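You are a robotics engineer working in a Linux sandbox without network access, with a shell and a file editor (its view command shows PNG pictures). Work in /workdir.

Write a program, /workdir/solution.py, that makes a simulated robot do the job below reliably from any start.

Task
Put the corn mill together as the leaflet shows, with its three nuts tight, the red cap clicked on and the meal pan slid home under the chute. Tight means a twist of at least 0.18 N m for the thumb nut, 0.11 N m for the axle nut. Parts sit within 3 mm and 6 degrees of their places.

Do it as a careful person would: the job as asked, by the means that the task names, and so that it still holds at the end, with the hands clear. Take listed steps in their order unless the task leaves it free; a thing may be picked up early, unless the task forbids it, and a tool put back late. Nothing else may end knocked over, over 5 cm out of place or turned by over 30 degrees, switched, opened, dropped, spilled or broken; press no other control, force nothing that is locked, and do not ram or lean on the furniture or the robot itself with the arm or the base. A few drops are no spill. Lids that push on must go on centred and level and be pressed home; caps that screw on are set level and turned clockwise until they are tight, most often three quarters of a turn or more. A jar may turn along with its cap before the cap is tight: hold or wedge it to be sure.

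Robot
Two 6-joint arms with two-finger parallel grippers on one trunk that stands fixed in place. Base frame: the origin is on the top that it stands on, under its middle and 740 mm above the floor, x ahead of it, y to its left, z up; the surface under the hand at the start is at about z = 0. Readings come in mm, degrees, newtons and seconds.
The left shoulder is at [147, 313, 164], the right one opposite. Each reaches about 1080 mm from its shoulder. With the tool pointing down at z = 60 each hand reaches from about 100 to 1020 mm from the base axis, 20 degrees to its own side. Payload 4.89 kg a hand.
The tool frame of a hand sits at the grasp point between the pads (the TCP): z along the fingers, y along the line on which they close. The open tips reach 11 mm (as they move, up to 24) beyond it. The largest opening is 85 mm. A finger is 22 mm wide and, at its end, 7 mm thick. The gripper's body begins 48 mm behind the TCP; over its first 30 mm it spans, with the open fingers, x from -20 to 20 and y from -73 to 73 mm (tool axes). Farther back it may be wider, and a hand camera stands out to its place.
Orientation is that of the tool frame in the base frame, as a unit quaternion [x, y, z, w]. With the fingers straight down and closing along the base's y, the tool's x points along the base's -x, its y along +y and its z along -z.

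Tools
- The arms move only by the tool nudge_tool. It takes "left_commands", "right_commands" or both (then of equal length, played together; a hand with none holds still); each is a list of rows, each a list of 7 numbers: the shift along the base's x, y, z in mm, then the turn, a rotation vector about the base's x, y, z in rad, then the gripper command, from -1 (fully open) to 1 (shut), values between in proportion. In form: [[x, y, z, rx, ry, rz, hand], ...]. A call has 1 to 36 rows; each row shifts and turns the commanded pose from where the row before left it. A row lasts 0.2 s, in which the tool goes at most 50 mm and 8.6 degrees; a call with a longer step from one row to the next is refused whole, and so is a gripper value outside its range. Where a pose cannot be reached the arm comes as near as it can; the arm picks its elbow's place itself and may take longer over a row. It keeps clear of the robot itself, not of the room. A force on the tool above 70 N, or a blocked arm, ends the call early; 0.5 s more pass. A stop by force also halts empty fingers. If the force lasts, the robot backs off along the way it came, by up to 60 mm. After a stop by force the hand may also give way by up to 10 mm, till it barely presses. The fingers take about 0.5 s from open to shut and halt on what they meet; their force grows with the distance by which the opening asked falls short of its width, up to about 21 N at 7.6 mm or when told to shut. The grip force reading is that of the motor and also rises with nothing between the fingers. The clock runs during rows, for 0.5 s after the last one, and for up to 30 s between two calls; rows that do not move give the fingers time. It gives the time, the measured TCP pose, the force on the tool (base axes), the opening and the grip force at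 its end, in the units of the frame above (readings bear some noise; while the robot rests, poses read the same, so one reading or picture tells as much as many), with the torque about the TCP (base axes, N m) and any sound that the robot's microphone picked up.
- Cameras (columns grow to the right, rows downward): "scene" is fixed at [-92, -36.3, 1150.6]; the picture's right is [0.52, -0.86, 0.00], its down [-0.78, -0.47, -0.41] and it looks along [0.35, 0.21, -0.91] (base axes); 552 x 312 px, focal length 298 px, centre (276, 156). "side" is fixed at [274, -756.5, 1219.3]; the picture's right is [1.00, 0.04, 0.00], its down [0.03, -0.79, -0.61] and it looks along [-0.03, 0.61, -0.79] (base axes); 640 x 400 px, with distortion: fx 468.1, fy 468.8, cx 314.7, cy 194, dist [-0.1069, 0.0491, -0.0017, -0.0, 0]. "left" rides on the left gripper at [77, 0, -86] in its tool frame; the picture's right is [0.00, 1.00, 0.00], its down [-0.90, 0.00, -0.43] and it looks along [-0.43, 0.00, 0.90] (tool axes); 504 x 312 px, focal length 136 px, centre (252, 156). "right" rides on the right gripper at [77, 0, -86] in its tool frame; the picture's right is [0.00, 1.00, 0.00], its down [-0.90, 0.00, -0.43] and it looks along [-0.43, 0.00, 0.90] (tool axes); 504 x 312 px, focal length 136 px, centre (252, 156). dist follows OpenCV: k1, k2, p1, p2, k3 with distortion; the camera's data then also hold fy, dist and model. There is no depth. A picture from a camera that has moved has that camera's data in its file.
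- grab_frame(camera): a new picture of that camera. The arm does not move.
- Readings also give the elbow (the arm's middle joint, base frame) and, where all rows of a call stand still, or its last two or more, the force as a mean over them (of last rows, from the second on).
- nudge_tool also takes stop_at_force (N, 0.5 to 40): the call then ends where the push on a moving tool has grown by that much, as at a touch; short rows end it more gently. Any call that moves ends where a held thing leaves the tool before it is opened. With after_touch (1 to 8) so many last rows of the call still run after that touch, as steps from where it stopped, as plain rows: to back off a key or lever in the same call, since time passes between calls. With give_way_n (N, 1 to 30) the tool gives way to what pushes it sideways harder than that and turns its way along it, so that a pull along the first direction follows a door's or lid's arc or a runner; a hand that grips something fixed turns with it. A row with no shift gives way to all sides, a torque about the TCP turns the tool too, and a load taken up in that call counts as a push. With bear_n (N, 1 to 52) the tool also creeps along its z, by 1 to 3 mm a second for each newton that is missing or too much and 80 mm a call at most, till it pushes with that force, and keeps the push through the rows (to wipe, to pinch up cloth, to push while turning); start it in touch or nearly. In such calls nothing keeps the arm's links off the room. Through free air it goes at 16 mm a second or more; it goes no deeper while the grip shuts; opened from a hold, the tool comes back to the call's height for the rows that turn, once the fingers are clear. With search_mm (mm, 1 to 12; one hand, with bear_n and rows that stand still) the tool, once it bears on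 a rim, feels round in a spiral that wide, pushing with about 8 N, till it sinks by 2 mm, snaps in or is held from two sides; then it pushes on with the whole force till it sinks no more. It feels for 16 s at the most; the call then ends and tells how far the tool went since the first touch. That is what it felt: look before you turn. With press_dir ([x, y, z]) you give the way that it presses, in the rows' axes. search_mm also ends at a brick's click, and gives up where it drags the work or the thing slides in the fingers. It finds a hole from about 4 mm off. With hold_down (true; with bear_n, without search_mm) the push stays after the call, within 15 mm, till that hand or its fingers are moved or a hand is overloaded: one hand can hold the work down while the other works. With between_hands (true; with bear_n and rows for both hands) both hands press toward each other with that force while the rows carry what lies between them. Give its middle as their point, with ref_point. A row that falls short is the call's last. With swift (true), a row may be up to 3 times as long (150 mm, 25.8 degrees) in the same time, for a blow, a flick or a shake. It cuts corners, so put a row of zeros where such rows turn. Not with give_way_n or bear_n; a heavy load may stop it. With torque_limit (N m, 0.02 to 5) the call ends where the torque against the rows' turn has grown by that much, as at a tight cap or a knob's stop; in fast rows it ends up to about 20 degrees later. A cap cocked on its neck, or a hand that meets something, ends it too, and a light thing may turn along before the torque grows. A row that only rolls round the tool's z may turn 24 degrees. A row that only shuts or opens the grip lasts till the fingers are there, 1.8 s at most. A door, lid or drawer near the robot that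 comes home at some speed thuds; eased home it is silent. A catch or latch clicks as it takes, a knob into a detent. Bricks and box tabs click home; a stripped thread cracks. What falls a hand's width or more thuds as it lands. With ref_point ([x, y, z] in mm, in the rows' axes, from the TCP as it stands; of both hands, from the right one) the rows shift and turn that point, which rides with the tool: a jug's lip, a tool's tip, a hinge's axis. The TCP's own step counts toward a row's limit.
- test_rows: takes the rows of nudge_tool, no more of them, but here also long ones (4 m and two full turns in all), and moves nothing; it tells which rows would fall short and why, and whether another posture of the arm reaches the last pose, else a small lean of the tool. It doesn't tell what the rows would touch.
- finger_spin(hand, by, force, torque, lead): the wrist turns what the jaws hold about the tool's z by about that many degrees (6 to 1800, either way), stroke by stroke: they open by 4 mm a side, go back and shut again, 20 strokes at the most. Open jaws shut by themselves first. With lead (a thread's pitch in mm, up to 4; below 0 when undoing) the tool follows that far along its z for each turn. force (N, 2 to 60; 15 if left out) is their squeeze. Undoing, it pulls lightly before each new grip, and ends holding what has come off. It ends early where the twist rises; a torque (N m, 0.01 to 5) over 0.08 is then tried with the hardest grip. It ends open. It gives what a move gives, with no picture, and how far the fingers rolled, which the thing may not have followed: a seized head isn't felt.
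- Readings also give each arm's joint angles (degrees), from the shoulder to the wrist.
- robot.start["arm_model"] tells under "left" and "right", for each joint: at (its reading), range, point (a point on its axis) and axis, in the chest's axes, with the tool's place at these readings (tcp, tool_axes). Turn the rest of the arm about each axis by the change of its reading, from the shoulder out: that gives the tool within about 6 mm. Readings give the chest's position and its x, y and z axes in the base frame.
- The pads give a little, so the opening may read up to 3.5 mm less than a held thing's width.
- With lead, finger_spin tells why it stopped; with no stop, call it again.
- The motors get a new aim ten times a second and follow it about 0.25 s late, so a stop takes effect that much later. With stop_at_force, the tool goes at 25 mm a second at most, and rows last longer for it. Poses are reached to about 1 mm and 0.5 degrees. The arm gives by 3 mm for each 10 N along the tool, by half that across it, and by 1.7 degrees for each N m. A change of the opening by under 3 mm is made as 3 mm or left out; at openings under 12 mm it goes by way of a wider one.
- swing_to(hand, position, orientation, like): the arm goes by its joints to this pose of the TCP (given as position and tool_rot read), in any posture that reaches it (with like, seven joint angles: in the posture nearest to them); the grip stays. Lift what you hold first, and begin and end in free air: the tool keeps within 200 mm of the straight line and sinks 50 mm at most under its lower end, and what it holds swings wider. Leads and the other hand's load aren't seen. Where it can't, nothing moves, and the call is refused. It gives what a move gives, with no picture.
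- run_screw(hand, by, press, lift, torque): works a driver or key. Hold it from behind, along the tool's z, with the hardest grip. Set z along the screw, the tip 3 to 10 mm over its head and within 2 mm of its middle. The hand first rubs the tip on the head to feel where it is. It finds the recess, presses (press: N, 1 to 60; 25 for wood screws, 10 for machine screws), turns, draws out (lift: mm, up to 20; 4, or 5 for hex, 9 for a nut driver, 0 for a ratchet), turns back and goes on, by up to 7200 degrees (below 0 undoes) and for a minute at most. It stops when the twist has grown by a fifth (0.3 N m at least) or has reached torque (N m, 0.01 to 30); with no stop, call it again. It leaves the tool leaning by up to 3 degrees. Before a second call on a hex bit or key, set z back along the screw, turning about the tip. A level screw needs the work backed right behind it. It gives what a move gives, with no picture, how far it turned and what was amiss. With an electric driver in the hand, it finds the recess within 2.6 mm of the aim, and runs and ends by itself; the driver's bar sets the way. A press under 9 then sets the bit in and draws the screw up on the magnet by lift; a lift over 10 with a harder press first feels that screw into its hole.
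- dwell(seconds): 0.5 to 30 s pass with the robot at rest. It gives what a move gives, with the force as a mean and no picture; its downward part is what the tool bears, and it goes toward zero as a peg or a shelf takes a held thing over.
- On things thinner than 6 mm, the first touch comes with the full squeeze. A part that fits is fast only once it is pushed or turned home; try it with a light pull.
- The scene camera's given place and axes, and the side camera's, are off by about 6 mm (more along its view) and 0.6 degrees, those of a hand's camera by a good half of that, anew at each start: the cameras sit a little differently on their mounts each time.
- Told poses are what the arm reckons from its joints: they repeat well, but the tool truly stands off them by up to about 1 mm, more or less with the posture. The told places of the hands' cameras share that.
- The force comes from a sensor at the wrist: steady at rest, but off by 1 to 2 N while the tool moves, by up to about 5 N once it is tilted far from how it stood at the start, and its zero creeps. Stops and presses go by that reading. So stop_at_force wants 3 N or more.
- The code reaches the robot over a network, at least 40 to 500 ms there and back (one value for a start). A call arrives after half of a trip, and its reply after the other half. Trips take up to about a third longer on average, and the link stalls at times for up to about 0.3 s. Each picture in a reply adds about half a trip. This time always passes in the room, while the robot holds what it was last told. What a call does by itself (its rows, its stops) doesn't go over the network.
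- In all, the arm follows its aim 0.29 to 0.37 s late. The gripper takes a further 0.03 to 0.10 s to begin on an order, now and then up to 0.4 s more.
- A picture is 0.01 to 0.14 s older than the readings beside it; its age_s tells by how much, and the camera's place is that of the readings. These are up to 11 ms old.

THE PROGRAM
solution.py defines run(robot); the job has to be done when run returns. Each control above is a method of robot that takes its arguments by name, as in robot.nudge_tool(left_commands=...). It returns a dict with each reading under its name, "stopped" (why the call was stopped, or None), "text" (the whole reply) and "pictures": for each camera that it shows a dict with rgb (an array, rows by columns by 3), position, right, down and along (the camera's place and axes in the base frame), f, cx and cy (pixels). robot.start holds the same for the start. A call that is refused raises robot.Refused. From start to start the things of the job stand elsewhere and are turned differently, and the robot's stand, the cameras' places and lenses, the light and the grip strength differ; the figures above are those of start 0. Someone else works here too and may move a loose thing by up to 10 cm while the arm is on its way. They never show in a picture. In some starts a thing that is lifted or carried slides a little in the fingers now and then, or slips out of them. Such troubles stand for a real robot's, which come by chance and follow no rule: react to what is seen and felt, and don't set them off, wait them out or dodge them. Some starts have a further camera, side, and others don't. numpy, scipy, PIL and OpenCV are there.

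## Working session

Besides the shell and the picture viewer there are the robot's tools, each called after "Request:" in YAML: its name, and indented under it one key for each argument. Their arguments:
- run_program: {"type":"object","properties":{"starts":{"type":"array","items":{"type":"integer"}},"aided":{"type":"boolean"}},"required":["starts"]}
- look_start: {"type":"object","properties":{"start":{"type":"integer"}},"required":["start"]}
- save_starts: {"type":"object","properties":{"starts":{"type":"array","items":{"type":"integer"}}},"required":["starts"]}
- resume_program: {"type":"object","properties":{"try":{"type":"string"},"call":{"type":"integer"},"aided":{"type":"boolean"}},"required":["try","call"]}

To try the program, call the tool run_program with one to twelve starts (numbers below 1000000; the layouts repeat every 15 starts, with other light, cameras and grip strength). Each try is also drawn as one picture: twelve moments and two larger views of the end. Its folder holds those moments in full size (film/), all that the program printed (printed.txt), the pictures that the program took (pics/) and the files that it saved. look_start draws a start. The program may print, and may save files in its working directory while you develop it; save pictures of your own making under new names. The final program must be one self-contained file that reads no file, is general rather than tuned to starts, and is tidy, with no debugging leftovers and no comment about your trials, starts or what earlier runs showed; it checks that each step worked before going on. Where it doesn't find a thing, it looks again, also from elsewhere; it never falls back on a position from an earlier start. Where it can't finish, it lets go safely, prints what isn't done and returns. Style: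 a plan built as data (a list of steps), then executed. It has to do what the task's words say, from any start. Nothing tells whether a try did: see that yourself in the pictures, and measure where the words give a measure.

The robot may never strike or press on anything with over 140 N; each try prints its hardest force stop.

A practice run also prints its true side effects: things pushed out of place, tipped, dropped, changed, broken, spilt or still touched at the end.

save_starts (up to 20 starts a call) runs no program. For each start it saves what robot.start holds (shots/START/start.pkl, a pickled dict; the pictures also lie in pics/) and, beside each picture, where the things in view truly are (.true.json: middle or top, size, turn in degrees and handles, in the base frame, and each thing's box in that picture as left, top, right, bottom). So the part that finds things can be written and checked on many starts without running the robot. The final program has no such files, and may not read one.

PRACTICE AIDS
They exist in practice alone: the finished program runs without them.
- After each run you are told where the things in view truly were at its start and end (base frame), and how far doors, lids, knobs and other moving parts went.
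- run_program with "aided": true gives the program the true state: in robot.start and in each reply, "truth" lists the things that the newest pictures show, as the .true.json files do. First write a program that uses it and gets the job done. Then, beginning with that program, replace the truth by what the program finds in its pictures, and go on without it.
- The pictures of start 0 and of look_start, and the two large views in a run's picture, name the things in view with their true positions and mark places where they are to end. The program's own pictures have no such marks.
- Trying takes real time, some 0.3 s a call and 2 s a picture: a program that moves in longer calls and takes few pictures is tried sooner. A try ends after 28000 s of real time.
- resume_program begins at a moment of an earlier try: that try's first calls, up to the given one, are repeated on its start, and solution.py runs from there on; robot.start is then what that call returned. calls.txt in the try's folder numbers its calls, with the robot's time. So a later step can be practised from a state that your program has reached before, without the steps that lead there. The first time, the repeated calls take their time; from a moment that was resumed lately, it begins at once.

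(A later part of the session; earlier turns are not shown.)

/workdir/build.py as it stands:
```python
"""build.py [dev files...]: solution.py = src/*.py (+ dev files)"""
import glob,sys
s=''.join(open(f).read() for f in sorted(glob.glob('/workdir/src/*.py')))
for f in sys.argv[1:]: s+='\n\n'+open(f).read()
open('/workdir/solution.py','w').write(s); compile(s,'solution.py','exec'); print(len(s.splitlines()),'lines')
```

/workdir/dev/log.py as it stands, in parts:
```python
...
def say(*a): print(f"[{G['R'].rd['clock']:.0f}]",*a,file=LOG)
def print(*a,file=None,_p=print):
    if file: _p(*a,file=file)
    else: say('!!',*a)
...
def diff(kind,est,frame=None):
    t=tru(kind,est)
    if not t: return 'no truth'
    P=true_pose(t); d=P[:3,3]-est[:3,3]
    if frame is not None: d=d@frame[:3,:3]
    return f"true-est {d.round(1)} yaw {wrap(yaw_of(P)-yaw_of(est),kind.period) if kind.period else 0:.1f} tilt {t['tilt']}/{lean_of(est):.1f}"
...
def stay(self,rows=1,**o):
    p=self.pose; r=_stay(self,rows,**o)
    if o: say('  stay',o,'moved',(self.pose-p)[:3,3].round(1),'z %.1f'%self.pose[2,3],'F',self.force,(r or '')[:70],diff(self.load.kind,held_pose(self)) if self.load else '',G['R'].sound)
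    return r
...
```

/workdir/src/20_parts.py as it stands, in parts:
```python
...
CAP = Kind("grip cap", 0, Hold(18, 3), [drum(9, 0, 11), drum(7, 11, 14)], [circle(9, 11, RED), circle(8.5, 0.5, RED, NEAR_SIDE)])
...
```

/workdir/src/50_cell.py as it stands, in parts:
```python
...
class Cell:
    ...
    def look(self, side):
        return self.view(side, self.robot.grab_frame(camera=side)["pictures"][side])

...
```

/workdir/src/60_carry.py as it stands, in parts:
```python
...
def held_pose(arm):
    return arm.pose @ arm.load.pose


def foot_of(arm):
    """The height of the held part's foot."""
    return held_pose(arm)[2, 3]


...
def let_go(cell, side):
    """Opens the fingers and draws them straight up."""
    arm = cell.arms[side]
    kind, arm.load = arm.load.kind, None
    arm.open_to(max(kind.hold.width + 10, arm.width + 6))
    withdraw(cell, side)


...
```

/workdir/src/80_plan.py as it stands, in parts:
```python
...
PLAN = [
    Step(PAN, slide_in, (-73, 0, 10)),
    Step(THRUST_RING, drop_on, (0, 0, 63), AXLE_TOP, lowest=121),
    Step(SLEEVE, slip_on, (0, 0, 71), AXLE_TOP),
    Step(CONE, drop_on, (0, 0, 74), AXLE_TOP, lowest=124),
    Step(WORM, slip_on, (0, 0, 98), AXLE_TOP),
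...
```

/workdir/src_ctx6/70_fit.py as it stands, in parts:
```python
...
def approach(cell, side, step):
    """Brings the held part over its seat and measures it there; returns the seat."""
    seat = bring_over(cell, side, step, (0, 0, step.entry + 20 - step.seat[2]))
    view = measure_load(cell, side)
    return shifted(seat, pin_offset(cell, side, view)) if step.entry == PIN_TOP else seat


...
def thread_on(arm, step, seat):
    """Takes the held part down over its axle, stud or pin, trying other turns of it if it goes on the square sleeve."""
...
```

```bash
cd /workdir; for d in runs/029*; do echo == $d; grep -v -e SOUND -e 'dropped' -e 'lifted w 15.[89] held \[ *-\?0' -e 'PICK square' $d/log.txt | cut -c1-200; done
```

```text
== runs/029_start102
[152] prepared {'left': array([ 309.49, -119.61,   -0.19]), 'right': array([ 310.63, -120.01,   -0.06])} 16 []
[190]   lifted w 16.0 held [ 0.11  0.   84.84] true-est [-0.6 -0.2 -0.5] yaw -0.3 tilt 0/0.3
[194] DROP square drive sleeve row 3 at [140. -74. 181.]
[240] SEARCH [('square drive sleeve', array([139., -98.]), 9, np.float64(0.8))] true [([140.0, -98.0, 50.0], 7.0, 0)]
[258]   lifted w 16.0 held [ 0.6   0.   84.67] true-est [1.  0.7 0.6] yaw 0.3 tilt 0/0.3
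[262] DROP square drive sleeve row 2 at [139. -97. 171.]
[288] SEARCH [('square drive sleeve', array([139., -98.]), 2, np.float64(0.79))] true [([140.0, -98.0, 50.0], 2.0, 0)]
[312]   lifted w 16.0 held [ 0.1   0.   83.94] true-est [ 0.6 -0.1  0.6] yaw 0.1 tilt 0/0.3
[316] DROP square drive sleeve row 2 at [140. -98. 171.]
[340] SEARCH [('square drive sleeve', array([142., -95.]), 6, np.float64(0.81))] true [([142.0, -95.0, 50.0], 6.0, 0)]
[354]   lifted w 16.0 held [ 0.07  0.   84.21] true-est [ 0.3 -0.4  0.5] yaw 0.6 tilt 0/0.3
[359] DROP square drive sleeve row 2 at [140. -95. 170.]
[383] SEARCH [('fallen sleeve', array([ 73., -86.]), -154, np.float64(0.75))] true [([73.0, -86.0, 11.0], 116.0, 94)]
[403] PICK fallen sleeve [ 73. -86.] right lean 32 worth 13.5 park 10 call 167
[411]   lifted w 16.0 held [ 3.26  0.   30.93] no truth
[423]   set down fallen sleeve [270. 160.] lean 32
[433] PICK fallen sleeve [270. 160.] right lean 45 worth 13.2 park 45 call 184
[441]   lifted w 16.0 held [-9.21  0.   30.21] no truth
[455]   set down square drive sleeve [250. 240.] lean 49
[470]   lifted w 16.0 held [-0.1   0.   84.19] true-est [ 0.1 -0.5  0.1] yaw -0.7 tilt 0/0.4
[479]   set down square drive sleeve [250. 240.] lean 0
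[479] OK square drive sleeve
[479] END
== runs/029_start104
[94] prepared {'left': array([310.14, -69.47,  -0.23]), 'right': array([309.32, -70.87,  -0.36])} 16 []
[137]   lifted w 16.0 held [ 1.05  0.   84.56] true-est [ 0.4 -0.2 -0.1] yaw -0.0 tilt 0/0.0
[141] DROP square drive sleeve row 3 at [430.  78. 177.]
[163] SEARCH [('fallen sleeve', array([479.,  28.]), -74, np.float64(0.67))] true [([479.0, 27.0, 11.0], -164.0, 94)]
[179] PICK cone burr [444.  16.] left lean 0 worth 14.6 park 45 call 75
[187]   lifted w 51.5 held [-3.17  0.   22.34] true-est [ 0.5 -0.5  0.6] yaw 1.0 tilt 0/0.0
[198]   set down cone burr [390.  60.] lean 0
[207] PICK fallen sleeve [479.  28.] left lean 0 worth 14.6 park 45 call 91
[214]   lifted w 16.0 held [-19.92   0.    27.02] no truth
[225]   set down fallen sleeve [470.  40.] lean 0
[236] PICK fallen sleeve [470.  40.] right lean 45 worth 7.4 park 10 call 108
[244]   lifted w 16.0 held [-8.94  0.   29.97] no truth
[256]   set down square drive sleeve [ 450. -280.] lean 49
[268]   lifted w 16.0 held [ 0.64  0.   84.28] true-est [-0.4  0.9 -0.2] yaw 0.3 tilt 0/0.5
[272] DROP square drive sleeve row 1 at [ 433. -221.  111.]
[310] SEARCH [('square drive sleeve', array([ 445., -250.]), 42, np.float64(0.68))] true [([446.0, -249.0, 50.0], -141.0, 0)]
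[325]   lifted w 16.0 held [-2.67  0.   83.12] true-est [0.8 0.  0.1] yaw 0.5 tilt 0/0.1
[330] DROP square drive sleeve row 2 at [ 446. -250.  170.]
[350] SEARCH [('fallen sleeve', array([ 512., -313.]), -54, np.float64(0.73))] true [([513.0, -313.0, 11.0], -144.0, 94)]
[364] PICK corn hopper [ 481. -406.] right lean 0 worth 14.3 park 10 call 177
[373]   lifted w 28.0 held [-81.25   0.    24.87] true-est [ 1.3 -0.8  0.4] yaw -0.1 tilt 0/0.4
[384]   set down corn hopper [ 410. -400.] lean 0
[389] PICK fallen sleeve [ 512. -313.] right lean 45 worth 5.3 park 10 call 193
[396]   lifted w 16.0 held [-9.75  0.   29.66] no truth
[410]   set down square drive sleeve [ 350. -320.] lean 49
[424]   lifted w 16.0 held [-0.71  0.   84.43] true-est [-0.5 -0.1 -0. ] yaw -0.3 tilt 0/0.1
[428] DROP square drive sleeve row 2 at [ 362. -246.  130.]
[467] SEARCH [('square drive sleeve', array([ 361., -274.]), 25, np.float64(0.7))] true [([362.0, -273.0, 50.0], 113.0, 0)]
[481]   lifted w 16.0 held [-1.31  0.   81.88] true-est [0.7 1.  0.1] yaw -0.1 tilt 0/0.1
[490]   set down square drive sleeve [ 362. -274.] lean 0
[490] OK square drive sleeve
[490] END
== runs/029_start90
[86] prepared {'left': array([260.41, 130.78,   0.07]), 'right': array([259.83, 129.6 ,  -0.38])} 16 [('meal pan', np.float64(0.44))]
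[130] DROP square drive sleeve row 0 at [388.  48.  94.]
[152] SEARCH [('square drive sleeve', array([403.,  31.]), 75, np.float64(0.62))] true [([403.0, 31.0, 50.0], -16.0, 0)]
[165]   lifted w 15.9 held [ 2.18  0.   84.43] true-est [ 1.1 -0.3  0.1] yaw -0.2 tilt 0/0.1
[168] DROP square drive sleeve row 0 at [390.  48.  94.]
[190] SEARCH [('square drive sleeve', array([405.,  31.]), 73, np.float64(0.62))] true [([405.0, 31.0, 50.0], -16.0, 0)]
[214] DROP square drive sleeve row 0 at [391.  43. 101.]
[234] SEARCH [('square drive sleeve', array([405.,  34.]), 76, np.float64(0.75))] true [([404.0, 33.0, 50.0], -14.0, 0)]
[247]   lifted w 15.9 held [ 1.69  0.   85.59] true-est [-0.1 -0.2  0.9] yaw -0.5 tilt 1/0.3
[250] DROP square drive sleeve row 0 at [387.  45. 106.]
[272] SEARCH [('square drive sleeve', array([406.,  34.]), 75, np.float64(0.75))] true [([406.0, 33.0, 50.0], -13.0, 0)]
[288]   lifted w 15.9 held [-1.98  0.   84.63] true-est [-0.   0.2  0.1] yaw 0.1 tilt 1/0.3
[296]   set down square drive sleeve [406.  34.] lean 0
[296] OK square drive sleeve
[296] END
== runs/029_start91
[86] prepared {'left': array([ 310.48, -120.06,    0.04]), 'right': array([ 309.9 , -120.14,   -0.13])} 16 []
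[126]   lifted w 16.0 held [-0.19  0.   84.39] true-est [-0.2 -0.1  0.4] yaw 0.1 tilt 0/0.2
[129] DROP square drive sleeve row 0 at [444. -36. 104.]
[151] SEARCH [('square drive sleeve', array([457., -27.]), 15, np.float64(0.72))] true [([457.0, -28.0, 50.0], 17.0, 0)]
[165]   lifted w 16.0 held [ 0.15  0.   83.66] true-est [ 0.  -0.2 -0.1] yaw -0.7 tilt 0/0.3
[168] DROP square drive sleeve row 0 at [443. -37. 104.]
[189] SEARCH [('square drive sleeve', array([452., -32.]), 20, np.float64(0.75))] true [([452.0, -32.0, 50.0], 18.0, 0)]
[209]   lifted w 16.0 held [-0.3   0.   84.46] true-est [1.  0.5 0.1] yaw -0.2 tilt 1/0.4
[212] DROP square drive sleeve row 0 at [435. -48.  95.]
[234] SEARCH [('square drive sleeve', array([453., -32.]), 18, np.float64(0.59))] true [([453.0, -31.0, 50.0], 17.0, 0)]
[248]   lifted w 16.0 held [-2.06  0.   83.46] true-est [0.  0.  0.4] yaw -0.5 tilt 0/0.3
[251] DROP square drive sleeve row 0 at [434. -47.  96.]
[276] SEARCH [('square drive sleeve', array([453., -31.]), 24, np.float64(0.59))] true [([452.0, -31.0, 50.0], 22.0, 0)]
[292]   lifted w 16.0 held [ 1.83  0.   84.57] true-est [1.5 0.4 0.1] yaw 0.4 tilt 0/0.3
[299]   set down square drive sleeve [454. -31.] lean 0
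[299] OK square drive sleeve
[299] END
== runs/029_start93
[88] prepared {'left': array([ 309.88, -120.83,    0.13]), 'right': array([ 309.62, -119.9 ,   -0.03])} 16 []
[133] DROP square drive sleeve row 4 at [461.  17. 148.]
[176] SEARCH [('square drive sleeve', array([483.,  48.]), 41, np.float64(0.55))] true [([483.0, 48.0, 50.0], 41.0, 0)]
[195] DROP square drive sleeve row 1 at [449.  -2. 112.]
[240] SEARCH [('fallen sleeve', array([488.,  27.]), -1, np.float64(0.7))] true [([488.0, 28.0, 12.0], 179.0, 94)]
[253] PICK fallen sleeve [488.  27.] left lean 0 worth 12.6 park 45 call 116
[260]   lifted w 15.8 held [-17.99   0.    27.06] no truth
[272]   set down fallen sleeve [430.   0.] lean 0
[276] PICK fallen sleeve [430.   0.] left lean 45 worth 14.0 park 45 call 132
[283]   lifted w 15.8 held [-8.53  0.   30.37] no truth
[297]   set down square drive sleeve [470. 160.] lean 49
[312] DROP square drive sleeve row 1 at [457. 100. 103.]
[354] SEARCH [('square drive sleeve', array([466., 139.]), 2, np.float64(0.75))] true [([466.0, 140.0, 50.0], 3.0, 0)]
[379] DROP square drive sleeve row 3 at [421.  30. 156.]
[421] SEARCH [('square drive sleeve', array([431.,  51.]), 6, np.float64(0.76))] true [([431.0, 51.0, 50.0], 7.0, 0)]
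[437]   lifted w 15.8 held [ 2.1  0.  86.4] true-est [-0.8  0.3  0.7] yaw -0.1 tilt 0/0.2
[444]   set down square drive sleeve [430.  51.] lean 0
[444] OK square drive sleeve
[444] END
== runs/029_start95
[94] prepared {'left': array([310.13, -19.43,  -0.41]), 'right': array([310.17, -20.04,  -0.39])} 16 [('axle nut', np.float64(0.34))]
[135]   lifted w 16.0 held [-0.1   0.   83.24] true-est [ 0.5 -0.5  0.2] yaw 0.3 tilt 0/0.2
[139] DROP square drive sleeve row 2 at [106.  49. 170.]
[161] SEARCH [('square drive sleeve', array([108.,  53.]), 74, np.float64(0.72))] true [([107.0, 53.0, 50.0], -105.0, 0)]
[176]   lifted w 16.0 held [ 2.1   0.   86.97] true-est [ 0.9 -0.3 -0.1] yaw 0.2 tilt 0/0.2
[181] DROP square drive sleeve row 3 at [144.  48. 176.]
[202] SEARCH [('square drive sleeve', array([112.,  55.]), 71, np.float64(0.65))] true [([112.0, 55.0, 50.0], -110.0, 0)]
[224]   lifted w 16.0 held [-0.23  0.   84.62] true-est [ 0.8  0.1 -0.5] yaw -0.8 tilt 0/0.3
[228] DROP square drive sleeve row 0 at [132.  42. 103.]
[248] SEARCH [('square drive sleeve', array([113.,  55.]), 75, np.float64(0.57))] true [([113.0, 55.0, 50.0], -106.0, 0)]
[262]   lifted w 16.0 held [ 1.96  0.   84.36] true-est [-0.   0.4  0.5] yaw -0.4 tilt 0/0.1
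[266] DROP square drive sleeve row 0 at [131.  43. 104.]
[288] SEARCH [('fallen sleeve', array([-2., 71.]), 149, np.float64(0.33))] true [([22.0, 55.0, 11.0], 59.0, 94)]
[288] STUCK the square drive sleeve cannot be reached
[288] END
== runs/029_start97
[92] prepared {'left': array([ 308.78, -120.99,   -0.16]), 'right': array([ 310.13, -119.43,    0.09])} 16 []
[132]   lifted w 16.0 held [ 1.08  0.   83.6 ] true-est [1.3 0.7 0.4] yaw 0.6 tilt 0/0.1
[136] DROP square drive sleeve row 0 at [ 202. -263.  110.]
[157] SEARCH [('square drive sleeve', array([ 201., -263.]), 76, np.float64(0.77))] true [([201.0, -263.0, 50.0], -14.0, 0)]
[175]   lifted w 16.0 held [ 0.81  0.   85.84] true-est [ 0.3  0.6 -0. ] yaw 0.1 tilt 0/0.3
[179] DROP square drive sleeve row 0 at [ 200. -263.  110.]
[200] SEARCH [('square drive sleeve', array([ 200., -263.]), 79, np.float64(0.8))] true [([200.0, -263.0, 50.0], -10.0, 0)]
[219]   lifted w 16.0 held [ 1.08  0.   85.55] true-est [ 0.3 -0.7 -0.1] yaw -0.4 tilt 0/0.3
[223] DROP square drive sleeve row 0 at [ 199. -263.  109.]
[246] SEARCH [('square drive sleeve', array([ 199., -263.]), 82, np.float64(0.77))] true [([199.0, -264.0, 50.0], -7.0, 0)]
[273]   lifted w 16.0 held [-0.1   0.   84.97] true-est [ 1.4  0.6 -0.3] yaw -0.1 tilt 0/0.2
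[277] DROP square drive sleeve row 0 at [ 219. -248.   97.]
[302] SEARCH [('square drive sleeve', array([ 198., -264.]), 80, np.float64(0.77))] true [([199.0, -263.0, 50.0], -9.0, 0)]
[318]   lifted w 16.0 held [ 1.18  0.   84.64] true-est [-0.7 -0.  -0.2] yaw 0.3 tilt 0/0.3
[328]   set down square drive sleeve [ 198. -264.] lean 0
[328] OK square drive sleeve
[328] END
== runs/029_start98
[84] prepared {'left': array([309.98,  79.62,  -0.12]), 'right': array([309.62,  80.3 ,   0.08])} 16 [('grip cap', np.float64(0.42))]
[122]   lifted w 16.0 held [ 0.25  0.   85.02] true-est [ 0.8  0.5 -0.1] yaw -0.4 tilt 0/0.0
[125] DROP square drive sleeve row 0 at [272. -54. 103.]
[147] SEARCH [('fallen sleeve', array([189., -18.]), 173, np.float64(0.74))] true [([189.0, -19.0, 11.0], 83.0, 94)]
[162] PICK fallen sleeve [189. -18.] right lean 32 worth 4.7 park 45 call 73
[168]   lifted w 16.0 held [-5.52  0.   30.5 ] no truth
[187]   set down square drive sleeve [ 250. -100.] lean 62
[201]   lifted w 16.0 held [-0.18  0.   84.58] true-est [ 0.8 -0.3  0.1] yaw -0.5 tilt 0/0.1
[204] DROP square drive sleeve row 0 at [257. -86. 103.]
[226] SEARCH [('square drive sleeve', array([256., -88.]), 4, np.float64(0.62))] true [([257.0, -88.0, 50.0], -85.0, 0)]
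[246]   lifted w 16.0 held [ 0.38  0.   84.54] true-est [0.2 0.6 0.2] yaw 0.1 tilt 0/0.2
[249] DROP square drive sleeve row 0 at [273. -68.  98.]
[271] SEARCH [('square drive sleeve', array([256., -88.]), 8, np.float64(0.68))] true [([257.0, -87.0, 50.0], -85.0, 0)]
[286]   lifted w 16.0 held [ 1.78  0.   85.46] true-est [1.3 0.7 0.2] yaw 0.2 tilt 1/0.1
[289] DROP square drive sleeve row 0 at [272. -67.  98.]
[313] SEARCH [('square drive sleeve', array([256., -87.]), 5, np.float64(0.68))] true [([257.0, -87.0, 50.0], -86.0, 0)]
[328]   lifted w 16.0 held [ 0.57  0.   85.11] true-est [-0.   0.1 -0.7] yaw -0.2 tilt 0/0.3
[336]   set down square drive sleeve [258. -88.] lean 0
[336] OK square drive sleeve
[336] END
```

```bash
cd /workdir; cp -r src src_ctx7a; for s in 60 61 62 64 66 67 70 71; do echo == $s; sed -n '/DONE axle nut/,$p' runs/027_start$s/log.txt | cut -c1-220 | tail -n +2; done | head -150
```

```text
== 60
[1102] PICK crank grip [  78. -214.] left lean 0 worth 12.1 park 160 call 524
[1109]   lifted w 26.8 held [ 0.03  0.   44.21] true-est [ 1.7  0.1 -0.7] yaw 0.0 tilt 0/0.0
[1114]   measured [ 0.12 -0.32  0.02] match 0.81 true-est [ 2.4  0.7 -0.4] yaw 0.0 tilt 1/0.4
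[1114]   pin [ 0.07  1.24 -0.  ] match 0.35 true-est [-0.4 -0.6  0.4] yaw 0.3 tilt 0/0.0
[1121]   sink to 159.5 free foot [100.    1.3 159.6] F [-1.3 -0.2  0.4] true-est [ 0.1 -1.6  0.4] yaw 0.0 tilt 0/0.4 
[1123]   sink to 154.0 stop foot [100.3   1.  158. ] F [0.3 0.5 1.3] true-est [-0.1 -2.3  0. ] yaw 0.0 tilt 1/0.5 
[1125] DONE crank grip (array([100.2,   0.1, 162. ]), 13.0, 0) call 539
[1141] PICK grip cap [269.   2.] left lean 10 worth 4.1 park 160 call 543
[1148]   lifted w 17.7 held [-3.83  0.   29.53] true-est [-0.2 -0.2 -0.6] yaw 0.0 tilt 0/0.0
[1162] PICK grip cap [330. -20.] left lean 0 worth 14.4 park 160 call 559
[1168]   lifted w 18.1 held [ 0.03  0.   28.44] true-est [ 0.8  0.  -0.3] yaw 0.0 tilt 0/0.2
[1171]   measured [-0.09  0.04 -0.01] match 0.22 true-est [-0.1 -0.  -0.2] yaw 0.0 tilt 0/0.2
[1171]   pin [-0.01  1.16  0.  ] match 0.06 true-est [-0.4 -0.3 -0.6] yaw -0.7 tilt 1/0.0
[1178]   sink to 203.5 stop foot [100.6   1.  206.5] F [-1.1 -0.4  1.8] true-est [ 0.5  0.7 -0.5] yaw 0.0 tilt 1/0.5 
[1188]   stay {'bear_n': 20} moved [ 0.5 -0.8 -3.5] z 238.6 F [ 2.8 -1.9 17.2]   
[1189]   stay {'bear_n': 28} moved [ -0.3   0.6 -10.8] z 227.8 F [ 1.2 -1.2 12.4]   
[1189]     SOUND heard: snap ['heard']
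[1191]   stay {'bear_n': 36} moved [ 1.2 -0.1 -2.8] z 225.0 F [ 3.4  0.  33.3]   heard: snap
[1195] DONE grip cap (array([ 98.2,  18.1, 202. ]), 64.0, 0) call 584
[1208] END
== 61
[1048] PICK crank grip [ 381. -249.] left lean 0 worth 13.6 park 160 call 497
[1056]   lifted w 26.8 held [-0.3   0.   43.08] true-est [0.4 0.4 0.4] yaw 0.0 tilt 0/0.0
[1059]   measured [-0.13  0.16 -0.02] match 0.46 true-est [0.4 0.3 0.6] yaw 0.0 tilt 0/0.5
[1059]   pin [ 0.06 -0.22 -0.  ] match 0.37 true-est [ 1.1  0.3 -0. ] yaw 0.2 tilt 0/0.0
[1069]   sink to 159.5 free foot [100.4  -0.7 160. ] F [ 0.5 -0.8  1.6] true-est [ 1.3 -0.9 -0. ] yaw 0.0 tilt 1/0.3 
[1071]   sink to 154.0 stop foot [100.3  -0.5 159.4] F [-0.6 -0.5  0.2] true-est [ 0.3 -0.2 -0.4] yaw 0.0 tilt 1/0.2 
[1074] DONE crank grip (array([ 99. ,  -1.4, 162. ]), 93.0, 0) call 513
[1079] PICK grip cap [ 251. -224.] left lean 0 worth 10.0 park 160 call 516
[1087]   lifted w 18.0 held [-0.25  0.   27.16] true-est [-0.  -0.7 -0.7] yaw 0.0 tilt 0/0.0
[1090]   measured [-0.32  0.07 -0.03] match 0.42 true-est [ 0.3 -0.1 -0.3] yaw 0.0 tilt 0/0.2
[1090]   pin [-0.01 -0.7  -0.  ] match 0.39 true-est [1.1 0.4 0. ] yaw 0.4 tilt 0/0.0
[1098]   sink to 203.5 free foot [ 99.7  -0.2 203.7] F [-0.9 -0.5 -0.4] true-est [0.9 0.5 0.3] yaw 0.0 tilt 0/0.4 
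[1111]     SOUND heard: snap ['heard']
[1113]   stay {'bear_n': 20} moved [ 0.8 -0.6 -3.7] z 233.9 F [ 1.5  0.  17.2]   heard: snap
[1117] DONE grip cap (array([ 99. ,  -1.4, 202. ]), 0.0, 0) call 541
[1130] END
== 62
[1106] PICK crank grip [ 204. -193.] right lean 0 worth 13.9 park 10 call 573
[1113]   lifted w 26.6 held [ 0.09  0.   43.56] true-est [-0.2 -0.3  0.3] yaw 0.0 tilt 0/0.1
[1116]   measured [-0.19  0.14 -0.03] match 0.91 true-est [-0.1  0.2  0.5] yaw 0.0 tilt 0/0.2
[1116]   pin [-0.24 -4.37  0.  ] match 0.15 true-est [0.7 0.8 0.1] yaw 0.3 tilt 0/0.0
[1122]   sink to 159.5 free foot [100.2  -3.9 160.4] F [-0.3  1.3  0.9] true-est [-0.1  0.  -0.4] yaw 0.0 tilt 0/0.2 
[1124]   sink to 154.0 stop foot [100.9  -3.9 158.1] F [0.3 1.  1.8] true-est [ 0.2  0.  -0.1] yaw 0.0 tilt 2/0.3 
[1126] DONE crank grip (array([ 99.1,  -3.9, 162. ]), 80.0, 0) call 587
[1131] PICK grip cap [ 322. -204.] right lean 0 worth 13.9 park 10 call 590
[1138]   lifted w 17.8 held [ 0.14  0.   27.56] true-est [ 0.1 -0.8  0.3] yaw 0.0 tilt 1/0.2
[1141]   measured [-0.15  0.04 -0.01] match 0.35 true-est [ 1.1 -0.  -0.4] yaw 0.0 tilt 1/0.4
[1141]   pin [ 0.   -3.99  0.  ] match 0.36 true-est [0.5 0.3 0.1] yaw 0.4 tilt 0/0.0
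[1147]   sink to 203.5 free foot [100.5  -3.6 202.7] F [-0.6  1.2 -0.2] true-est [ 0.5 -0.3  0.3] yaw 0.0 tilt 1/0.1 
[1157]     SOUND heard: snap ['heard']
[1159]   stay {'bear_n': 20} moved [ 1.3 -0.3 -3.8] z 233.5 F [ 3.8  1.7 17.5]   heard: snap
[1163] DONE grip cap (array([100.1,  -3.9, 202. ]), -65.0, 0) call 614
[1172] END
== 64
[1192] PICK crank grip [ 252. -119.] left lean 0 worth 14.2 park 160 call 564
[1200]   lifted w 25.9 held [ 0.56  0.   42.96] true-est [ 1.5 -0.2  0.6] yaw 0.0 tilt 0/0.0
[1204]   measured [ 0.15 -0.27  0.03] match 0.61 true-est [1.4 0.1 0.3] yaw 0.0 tilt 0/0.2
[1204]   pin [-0.08  1.14 -0.  ] match 0.29 true-est [ 0.1 -0.7 -0.1] yaw -0.6 tilt 0/0.0
[1215]   sink to 159.5 free foot [100.3   1.4 159.6] F [0.3 0.1 2.7] true-est [ 0.3 -1.  -0.6] yaw 0.0 tilt 0/0.0 
[1217]   sink to 154.0 stop foot [100.5   1.5 158.5] F [0.6 0.4 2.2] true-est [ 0.1 -1.1 -0.5] yaw 0.0 tilt 2/0.2 
[1220] DONE crank grip (array([100.5,   2.1, 162. ]), -152.0, 0) call 580
[1225] PICK grip cap [460. -46.] left lean 0 worth 14.3 park 160 call 583
[1234]   lifted w 17.9 held [-0.1   0.   26.98] true-est [ 1.7 -0.4  0.3] yaw 0.0 tilt 0/0.0
[1237]   measured [ 0.31 -0.07  0.02] match 0.39 true-est [1.7 0.4 0. ] yaw 0.0 tilt 0/0.3
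[1237]   pin [ 0.02 -0.04 -0.  ] match 0.33 true-est [ 0.  -0.3  0.1] yaw -0.2 tilt 0/0.0
[1245]   sink to 203.5 free foot [ 99.6   0.1 204. ] F [0.  0.3 0.7] true-est [-0.  -1.7 -0. ] yaw 0.0 tilt 0/0.2 
[1257]     SOUND heard: snap ['heard']
[1259]   stay {'bear_n': 20} moved [ 1.4  0.1 -4.5] z 233.5 F [ 2.6  0.5 18.7]   heard: snap
[1264] DONE grip cap (array([100.5,   0.1, 202. ]), -4.0, 0) call 607
[1275] END
== 66
[1006] PICK crank grip [ 279. -261.] left lean 0 worth 13.7 park 160 call 499
[1014]   lifted w 26.0 held [ 0.31  0.   43.41] true-est [-0.7 -0.3  0.1] yaw 0.0 tilt 0/0.0
[1017]   measured [-0.22  0.07 -0.03] match 0.82 true-est [-0.5 -0.1 -0.4] yaw 0.0 tilt 0/0.2
[1017]   pin [ 0.29 -0.21 -0.  ] match 0.43 true-est [1.2 0.  1.2] yaw 0.2 tilt 0/0.0
[1026]   sink to 159.5 free foot [100.7  -0.7 160.2] F [-0.7 -0.2  0.5] true-est [ 0.3 -0.4 -0.2] yaw 0.0 tilt 0/0.2 
[1028]   sink to 154.0 stop foot [100.9  -0.9 158.7] F [-0.4  0.   1.1] true-est [ 0.1 -0.2  0.3] yaw 0.0 tilt 1/0.2 
[1031] DONE crank grip (array([ 99.7,  -0.1, 162. ]), 58.0, 0) call 515
[1035] PICK grip cap [ 469. -157.] left lean 0 worth 13.8 park 160 call 518
[1043]   lifted w 17.9 held [ 0.45  0.   27.31] true-est [ 0.  -0.5  0.2] yaw 0.0 tilt 0/0.0
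[1045]   measured [ 0.05 -0.03  0.  ] match 0.37 true-est [-0.9 -0.6  0.2] yaw 0.0 tilt 0/0.1
[1045]   pin [-0.26 -0.08  0.  ] match 0.38 true-est [ 0.8 -0.   1. ] yaw 0.1 tilt 0/0.0
[1052]   sink to 203.5 free foot [100.   -0.7 204.1] F [-1.  -0.5  0.3] true-est [ 0.   0.5 -0.1] yaw 0.0 tilt 0/0.0 
[1064]     SOUND heard: snap ['heard']
[1066]   stay {'bear_n': 20} moved [ 0.9  0.  -4. ] z 233.6 F [ 1.1 -0.5 19.5]   heard: snap
[1070] DONE grip cap (array([ 98.7,  -1.1, 202. ]), 163.0, 0) call 543
[1082] END
== 67
[961] PICK crank grip [443. -23.] left lean 0 worth 14.4 park 160 call 494
[968]   lifted w 26.1 held [-0.01  0.   43.33] true-est [ 0.8 -0.8  0.7] yaw 0.0 tilt 0/0.0
[971]   measured [ 0.06 -0.03  0.01] match 0.85 true-est [ 0.2 -0.6  0.1] yaw 0.0 tilt 0/0.2
[971]   pin [-0.03 -0.7  -0.  ] match 0.51 true-est [ 1.1 -0.   0.4] yaw 0.0 tilt 0/0.0
[978]   sink to 159.5 stop foot [100.1  -0.4 205.9] F [-0.1  0.1 -0.5] true-est [-0.6 -0.2 -0.9] yaw 0.0 tilt 1/0.2 
[992]   stay {'bear_n': 8, 'search_mm': 4} moved [  3.1  -2.2 -49.2] z 200.0 F [-2.2 -0.1  2.9] stopped in row 3 (left hand): it sank and bears again, or is held from true-est [-0.2 -0.1 -0.7] yaw 0.0 tilt 3/0.4 
[992]   sink to 159.5 free foot [102.8  -2.5 156.7] F [-2.2 -0.1  2.9] true-est [-0.2 -0.1 -0.7] yaw 0.0 tilt 3/0.4 
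[993]   sink to 154.0 stop foot [102.7  -2.1 156.8] F [-0.9  0.5  2.2] true-est [-0.1 -0.5 -0.8] yaw 0.0 tilt 3/0.4 
[996] DONE crank grip (array([ 98.4,  -2. , 162. ]), 163.0, 0) call 511
[1011] PICK grip cap [ 400. -124.] left lean 32 worth 11.3 park 160 call 514
[1018]   lifted w 18.2 held [ 6.12  0.   32.01] true-est [ 1.9 -0.4 -1.5] yaw 0.0 tilt 0/0.0
[1034] PICK grip cap [ 430. -180.] left lean 0 worth 5.8 park 160 call 530
[1041]   lifted w 18.2 held [ 1.09  0.   27.11] true-est [ 1.4 -0.3 -0.4] yaw 0.0 tilt 0/0.0
[1044]   measured [0.19 0.02 0.01] match 0.36 true-est [ 1.1 -0.8  0.2] yaw 0.0 tilt 0/0.2
[1044]   pin [-0.11 -0.69  0.  ] match 0.33 true-est [ 0.2 -0.5  0.2] yaw -0.5 tilt 0/0.0
[1051]   sink to 203.5 free foot [ 99.7  -1.4 204.1] F [ 0.  -0.4  0.1] true-est [-0.1 -1.2 -0.1] yaw 0.0 tilt 0/0.3 
[1060]     SOUND heard: snap ['heard']
[1062]   stay {'bear_n': 20} moved [ 1.3 -0.1 -3.8] z 233.8 F [ 1.7  0.6 17.1]   heard: snap
[1066] DONE grip cap (array([ 98.4,  -2. , 202. ]), -51.0, 0) call 553
[1078] END
== 70
[858] PICK crank grip [ 384. -209.] right lean 0 worth 14.1 park 45 call 424
[866]   lifted w 26.5 held [-0.62  0.   44.01] true-est [0.9 0.5 0.5] yaw 0.0 tilt 0/0.0
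[869]   measured [ 0.02 -0.04  0.  ] match 0.64 true-est [ 1.1  0.  -0.2] yaw 0.0 tilt 0/0.2
[869]   pin [-0.17 -0.03  0.  ] match 0.19 true-est [ 0.9  0.7 -0.8] yaw -0.2 tilt 0/0.0
[879]   sink to 159.5 free foot [ 99.6   1.  159.9] F [-0.9 -0.4  0.7] true-est [ 1.6 -0.4 -0.9] yaw 0.0 tilt 0/0.2 
[881]   sink to 154.0 stop foot [100.    0.9 158.8] F [ 0.1 -0.5  1.3] true-est [ 1.2 -0.4 -0.8] yaw 0.0 tilt 2/0.1 
[884] DONE crank grip (array([100.2,   0.6, 162. ]), -173.0, 0) call 440
[907] PICK grip cap [ 210. -355.] left lean 0 worth 9.6 park 160 call 445
[915]   lifted w 17.6 held [-1.39  0.   27.88] true-est [ 0.7 -0.  -0.5] yaw 0.0 tilt 0/0.0
[921]   measured [-0.17  0.04 -0.01] match 0.39 true-est [ 0.4  0.1 -0.3] yaw 0.0 tilt 0/0.4
[921]   pin [ 0.02  0.65 -0.  ] match 0.26 true-est [ 1.   0.7 -0.4] yaw -0.1 tilt 0/0.0
[928]   sink to 203.5 stop foot [100.7   0.6 207.2] F [ 0.9 -0.4  0. ] true-est [-1.1  0.6 -0.2] yaw 0.0 tilt 0/0.0 
[941]     SOUND heard: snap ['heard']
[943]   stay {'bear_n': 20} moved [ 0.8  0.6 -4. ] z 233.8 F [ 4.6 -1.  17.4]   heard: snap
[947] DONE grip cap (array([ 99.2,   0.6, 202. ]), 16.0, 0) call 470
[959] END
== 71
[914] PICK crank grip [ 78. -83.] left lean 0 worth 14.2 park 10 call 473
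[921]   lifted w 26.8 held [-0.12  0.   43.4 ] true-est [0.5 0.1 0.2] yaw 0.0 tilt 0/0.0
[924]   measured [-0.04  0.04 -0.01] match 0.87 true-est [ 1.3  0.4 -0.1] yaw 0.0 tilt 0/0.3
[924]   pin [ 0.59  0.51 -0.  ] match 0.50 true-est [-0.3  0.   1.1] yaw -0.3 tilt 0/0.0
[934]   sink to 159.5 free foot [100.5   0.5 160. ] F [0.8 0.4 1.3] true-est [ 0.3 -0.5 -0. ] yaw 0.0 tilt 0/0.4 
[935]   sink to 154.0 stop foot [100.8   0.1 158.9] F [ 0.3 -0.1  0.9] true-est [-0.  -0.1  0.1] yaw 0.0 tilt 0/0.4 
[938] DONE crank grip (array([101.5,  -0.3, 162. ]), 86.0, 0) call 489
[942] PICK grip cap [ 252. -168.] left lean 0 worth 14.3 park 10 call 492
[950]   lifted w 17.6 held [ 1.34  0.   27.58] true-est [ 0.8 -0.3 -0.6] yaw 0.0 tilt 0/0.1
[952]   measured [-0.2   0.03 -0.01] match 0.44 true-est [ 0.9 -0.5 -0.7] yaw 0.0 tilt 0/0.3
[952]   pin [ 0.19  1.02 -0.  ] match 0.38 true-est [ 0.1 -0.5  1.2] yaw -0.3 tilt 0/0.0
[958]   sink to 203.5 free foot [100.5   0.8 203.2] F [0.  0.2 0.6] true-est [ 0.3 -0.9  0.8] yaw 0.0 tilt 0/0.1 
[969]     SOUND heard: snap ['heard']
[971]   stay {'bear_n': 20} moved [ 0.9 -0.2 -3.6] z 233.8 F [ 2.7  1.  18. ]   heard: snap
[975] DONE grip cap (array([100.5,  -0.3, 202. ]), 69.0, 0) call 516
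[983] END
```

```bash
cd /workdir; cat > mkstate.py <<'E'
import sys,pickle
b=open(sys.argv[1],'rb').read(); open('/workdir/dev/state.py','w').write('STATE='+repr(b)+'\n'); print(pickle.loads(b)['call'])
E
cat > dev/x8.py <<'E'
def click_test(cell, side, step):
    arm, seat = cell.arms[side], approach(cell, side, step)
    arm.heard_click = False
    thread_on(arm, step, seat)
    for push in (8,12,16,20,26):
        arm.stay(5, bear_n=push); cell.look(side); say('   push',push,'foot %.1f'%foot_of(arm),'w',arm.width,diff(CAP,held_pose(arm)))
        if arm.heard_click: break
    let_go(cell, side); cell.look(side)
    return seat
PLAN[-1].skill=click_test
E
python mkstate.py runs/027_start61/state15.pkl; python build.py dev/rec.py dev/state.py dev/log.py dev/x8.py; sed -n '505,520p' runs/027_start61/calls.txt | cut -c1-120
```

```text
513
1941 lines
505 1059.0 s nudge_tool
506 1059.3 s grab_frame
507 1061.0 s nudge_tool
508 1062.6 s nudge_tool
509 1064.2 s nudge_tool
510 1069.2 s nudge_tool
511 1070.7 s nudge_tool
512 1072.1 s nudge_tool
513 1073.9 s nudge_tool
514 1075.6 s nudge_tool
515 1076.0 s test_rows
516 1079.2 s nudge_tool
517 1079.4 s grab_frame
518 1081.4 s nudge_tool
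519 1083.1 s nudge_tool
520 1083.4 s grab_frame
```

```bash
cd /workdir; for s in 60 61 62 64 66 67 69 70 71 72; do echo == $s; sed -n '/prepared/,/DONE meal pan/p' runs/027_start$s/log.txt | cut -c1-200 | tail -n +2; done | head -150
```

```text
== 60
[111] PICK meal pan [ 280. -275.] right lean 0 worth 13.4 park 45 call 49
[117] !! meal pan: the meal pan was not gripped
[128] PICK meal pan [ 279. -276.] right lean 0 worth 13.5 park 45 call 59
[128] !! meal pan: the meal pan has been moved
[142] PICK meal pan [ 257. -261.] left lean 0 worth 11.8 park 10 call 64
[149]   lifted w 56.4 held [-18.41   0.    35.  ] true-est [1.8 0.2 0.6] yaw 0.6 tilt 0/0.2
[154]   measured [-0.54  0.06 -0.66] match 0.65 true-est [ 2.9 -0.1  1.1] yaw 0.7 tilt 0/2.4
[159]   sink to 8.5 stop foot [-107.9    0.5   17.9] F [-0.9 -0.5 -0.4] true-est [-2.   0.2 -0.9] yaw 0.8 tilt 1/0.1 
[159] !! meal pan: the pan does not stand between its rails
[210] PICK meal pan [ 255. -260.] left lean 0 worth 11.7 park 160 call 89
[218]   lifted w 56.0 held [ 0.22  0.   33.96] true-est [0.7 0.  1.1] yaw -0.1 tilt 0/0.3
[222]   measured [-0.67  0.02 -0.01] match 0.49 true-est [ 2.2 -0.4  0.9] yaw -0.9 tilt 0/2.3
[227]   sink to 8.5 stop foot [-107.5   -0.1   12.1] F [-0.1 -0.1  1.2] true-est [-1.3 -0.2 -2.1] yaw -0.9 tilt 2/0.3 
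[235] DONE meal pan (array([-72.8,   0.1,  10. ]), 90.0, 0) call 106
== 61
[130] PICK meal pan [ 185. -311.] left lean 0 worth 11.1 park 160 call 51
[139]   lifted w 55.9 held [ 0.54  0.   34.13] true-est [1.7 0.3 0.1] yaw -0.1 tilt 0/0.4
[145]   measured [ 0.73 -0.1   0.13] match 0.49 true-est [1.  0.5 0.2] yaw 0.1 tilt 0/0.8
[152]   sink to 8.5 stop foot [-108.     0.5   11.1] F [-0.5 -0.8  0.7] true-est [-0.4 -0.1 -1.1] yaw 0.1 tilt 1/0.1 
[162] DONE meal pan (array([-74. ,  -0.4,  10. ]), 90.0, 0) call 68
== 62
[163] PICK meal pan [ 222. -367.] left lean 0 worth 11.6 park 10 call 65
[171]   lifted w 55.9 held [-17.7    0.    34.54] true-est [-1.   0.2  0.9] yaw 0.3 tilt 0/0.3
[176]   measured [-0.28  0.38 -0.19] match 0.57 true-est [ 0.2 -0.6  1.4] yaw 0.6 tilt 0/0.3
[180]   sink to 8.5 stop foot [-109.     0.7   17.9] F [ 0.2  0.6 -0.4] true-est [ 0.2 -0.7 -0.9] yaw 0.1 tilt 0/0.3 
[180] !! meal pan: the pan does not stand between its rails
[203] PICK meal pan [ 220. -365.] left lean 0 worth 12.0 park 10 call 87
[211]   lifted w 55.9 held [-17.79   0.    33.71] true-est [-0.4 -0.6  1.2] yaw -0.4 tilt 0/0.1
[216]   measured [1.37 0.36 0.81] match 0.57 true-est [-1.4 -0.7  3.8] yaw -0.0 tilt 3/2.8
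[221]   sink to 8.5 stop foot [-108.1    0.6   11.8] F [0.1 0.9 1.4] true-est [ 0.3 -0.7 -1.8] yaw -0.6 tilt 0/0.0 
[229] DONE meal pan (array([-72.9,   1.1,  10. ]), -91.0, 0) call 104
== 64
[128] PICK meal pan [330. -91.] right lean 0 worth 13.7 park 45 call 49
[138]   lifted w 56.0 held [-0.37  0.   34.05] true-est [0.3 1.  1.2] yaw 0.1 tilt 0/0.2
[141]   measured [ 0.49 -0.07  0.05] match 0.41 true-est [-0.9  0.2  0.5] yaw -0.2 tilt 0/0.3
[148]   sink to 8.5 stop foot [-107.6    1.1   11. ] F [-0.5 -0.2  1.1] true-est [ 0.  1. -1.] yaw -0.1 tilt 0/0.1 
[158] DONE meal pan (array([-72.5,   1.1,  10. ]), -90.0, 0) call 66
== 66
[126] PICK meal pan [ 177. -498.] right lean 24 worth 13.7 park 45 call 51
[135]   lifted w 56.0 held [ 8.22  0.   38.04] true-est [-0.6 -0.7  0.5] yaw 0.3 tilt 0/0.1
[165] PICK meal pan [ 270. -360.] left lean 0 worth 10.4 park 10 call 69
[173]   lifted w 56.0 held [ 0.28  0.   33.24] true-est [ 1.2  0.5 -0. ] yaw -0.1 tilt 0/0.4
[180]   measured [ 0.34 -0.16  0.06] match 0.43 true-est [ 0.4 -0.1  0.2] yaw -0.1 tilt 0/0.6
[186]   sink to 8.5 stop foot [-108.7   -0.9   10.4] F [-0.3 -0.4 -0.1] true-est [-0.3 -0.2 -0.4] yaw -0.1 tilt 1/0.3 
[195] DONE meal pan (array([-73.3,  -0.1,  10. ]), -90.0, 0) call 86
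== 67
[111] PICK meal pan [ 323. -515.] right lean 0 worth 13.7 park 45 call 49
[119]   lifted w 56.1 held [-18.47   0.    33.86] true-est [-0.4  0.   0.6] yaw -0.6 tilt 0/0.3
[124]   measured [-0.32 -0.04 -0.25] match 0.74 true-est [ 0.5 -0.1  1.6] yaw -0.1 tilt 0/0.6
[130]   sink to 8.5 stop foot [-107.7    0.3   11.5] F [0.3 0.2 0.8] true-est [ 0.1 -0.3 -1.5] yaw -0.1 tilt 1/0.1 
[139] DONE meal pan (array([-73.6,   1. ,  10. ]), 90.0, 0) call 66
== 69
[113] PICK meal pan [ 491. -289.] right lean 0 worth 6.7 park 45 call 51
[120]   lifted w 56.1 held [-17.98   0.    33.11] true-est [ 0.3 -0.   1.9] yaw -0.6 tilt 0/0.1
[126]   measured [ 0.6  -0.06 -0.2 ] match 0.62 true-est [-0.9 -0.4  1.2] yaw -0.9 tilt 0/0.7
[131]   sink to 8.5 stop foot [-107.5    0.3   11.6] F [-0.2 -0.6  1.2] true-est [ 0.9 -0.4 -1.6] yaw 0.1 tilt 0/0.4 
[139] DONE meal pan (array([-72.6,  -0. ,  10. ]), -90.0, 0) call 68
== 70
[124] PICK meal pan [ 205. -237.] left lean 0 worth 12.4 park 10 call 50
[133]   lifted w 56.2 held [-18.06   0.    34.88] true-est [1.  0.2 0.9] yaw 0.1 tilt 0/0.2
[139]   measured [ 0.1   0.04 -0.09] match 0.58 true-est [0.6 0.2 1.1] yaw -0.1 tilt 0/0.5
[145]   sink to 8.5 free foot [-107.9   -0.5   10.9] F [ 0.1 -0.2  2.6] true-est [-0.5 -0.2 -0.9] yaw -0.0 tilt 0/0.1 
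[154] DONE meal pan (array([-72.8,  -1.4,  10. ]), 90.0, 0) call 67
== 71
[120] PICK meal pan [  37. -180.] left lean 0 worth 12.9 park 45 call 50
[128]   lifted w 56.4 held [-0.61  0.   34.39] true-est [ 0.  -0.4  1. ] yaw 0.9 tilt 0/0.1
[130]   measured [ 0.16 -0.04  0.03] match 0.52 true-est [ 0.4 -1.   1.5] yaw 1.0 tilt 0/0.3
[136]   sink to 8.5 stop foot [-108.3    1.    10.8] F [ 0.4 -0.5  0.3] true-est [-0.9 -0.  -0.8] yaw 1.1 tilt 0/0.3 
[144] DONE meal pan (array([-72.5,  -0.3,  10. ]), -89.0, 0) call 67
== 72
[171] PICK meal pan [ 186. -441.] right lean 24 worth 12.8 park 10 call 66
[179]   lifted w 56.0 held [ 7.65  0.   36.86] true-est [ 5.6 -0.6 10.2] yaw -0.2 tilt 18/0.1
[195] PICK meal pan [ 310. -360.] right lean 0 worth 14.1 park 10 call 82
[203]   lifted w 56.0 held [-17.89   0.    31.51] true-est [-0.5  0.1  0.7] yaw 0.8 tilt 0/0.5
[208]   measured [-0.23  0.36 -0.29] match 0.50 true-est [-0.   0.   0.8] yaw -0.3 tilt 0/0.4
[213]   sink to 8.5 stop foot [-108.5   -0.7   11.1] F [-0.2  0.9 -0.7] true-est [ 0.4  0.5 -1.1] yaw 0.2 tilt 0/0.3 
[222] DONE meal pan (array([-73.1,  -0.2,  10. ]), -90.0, 0) call 99
```

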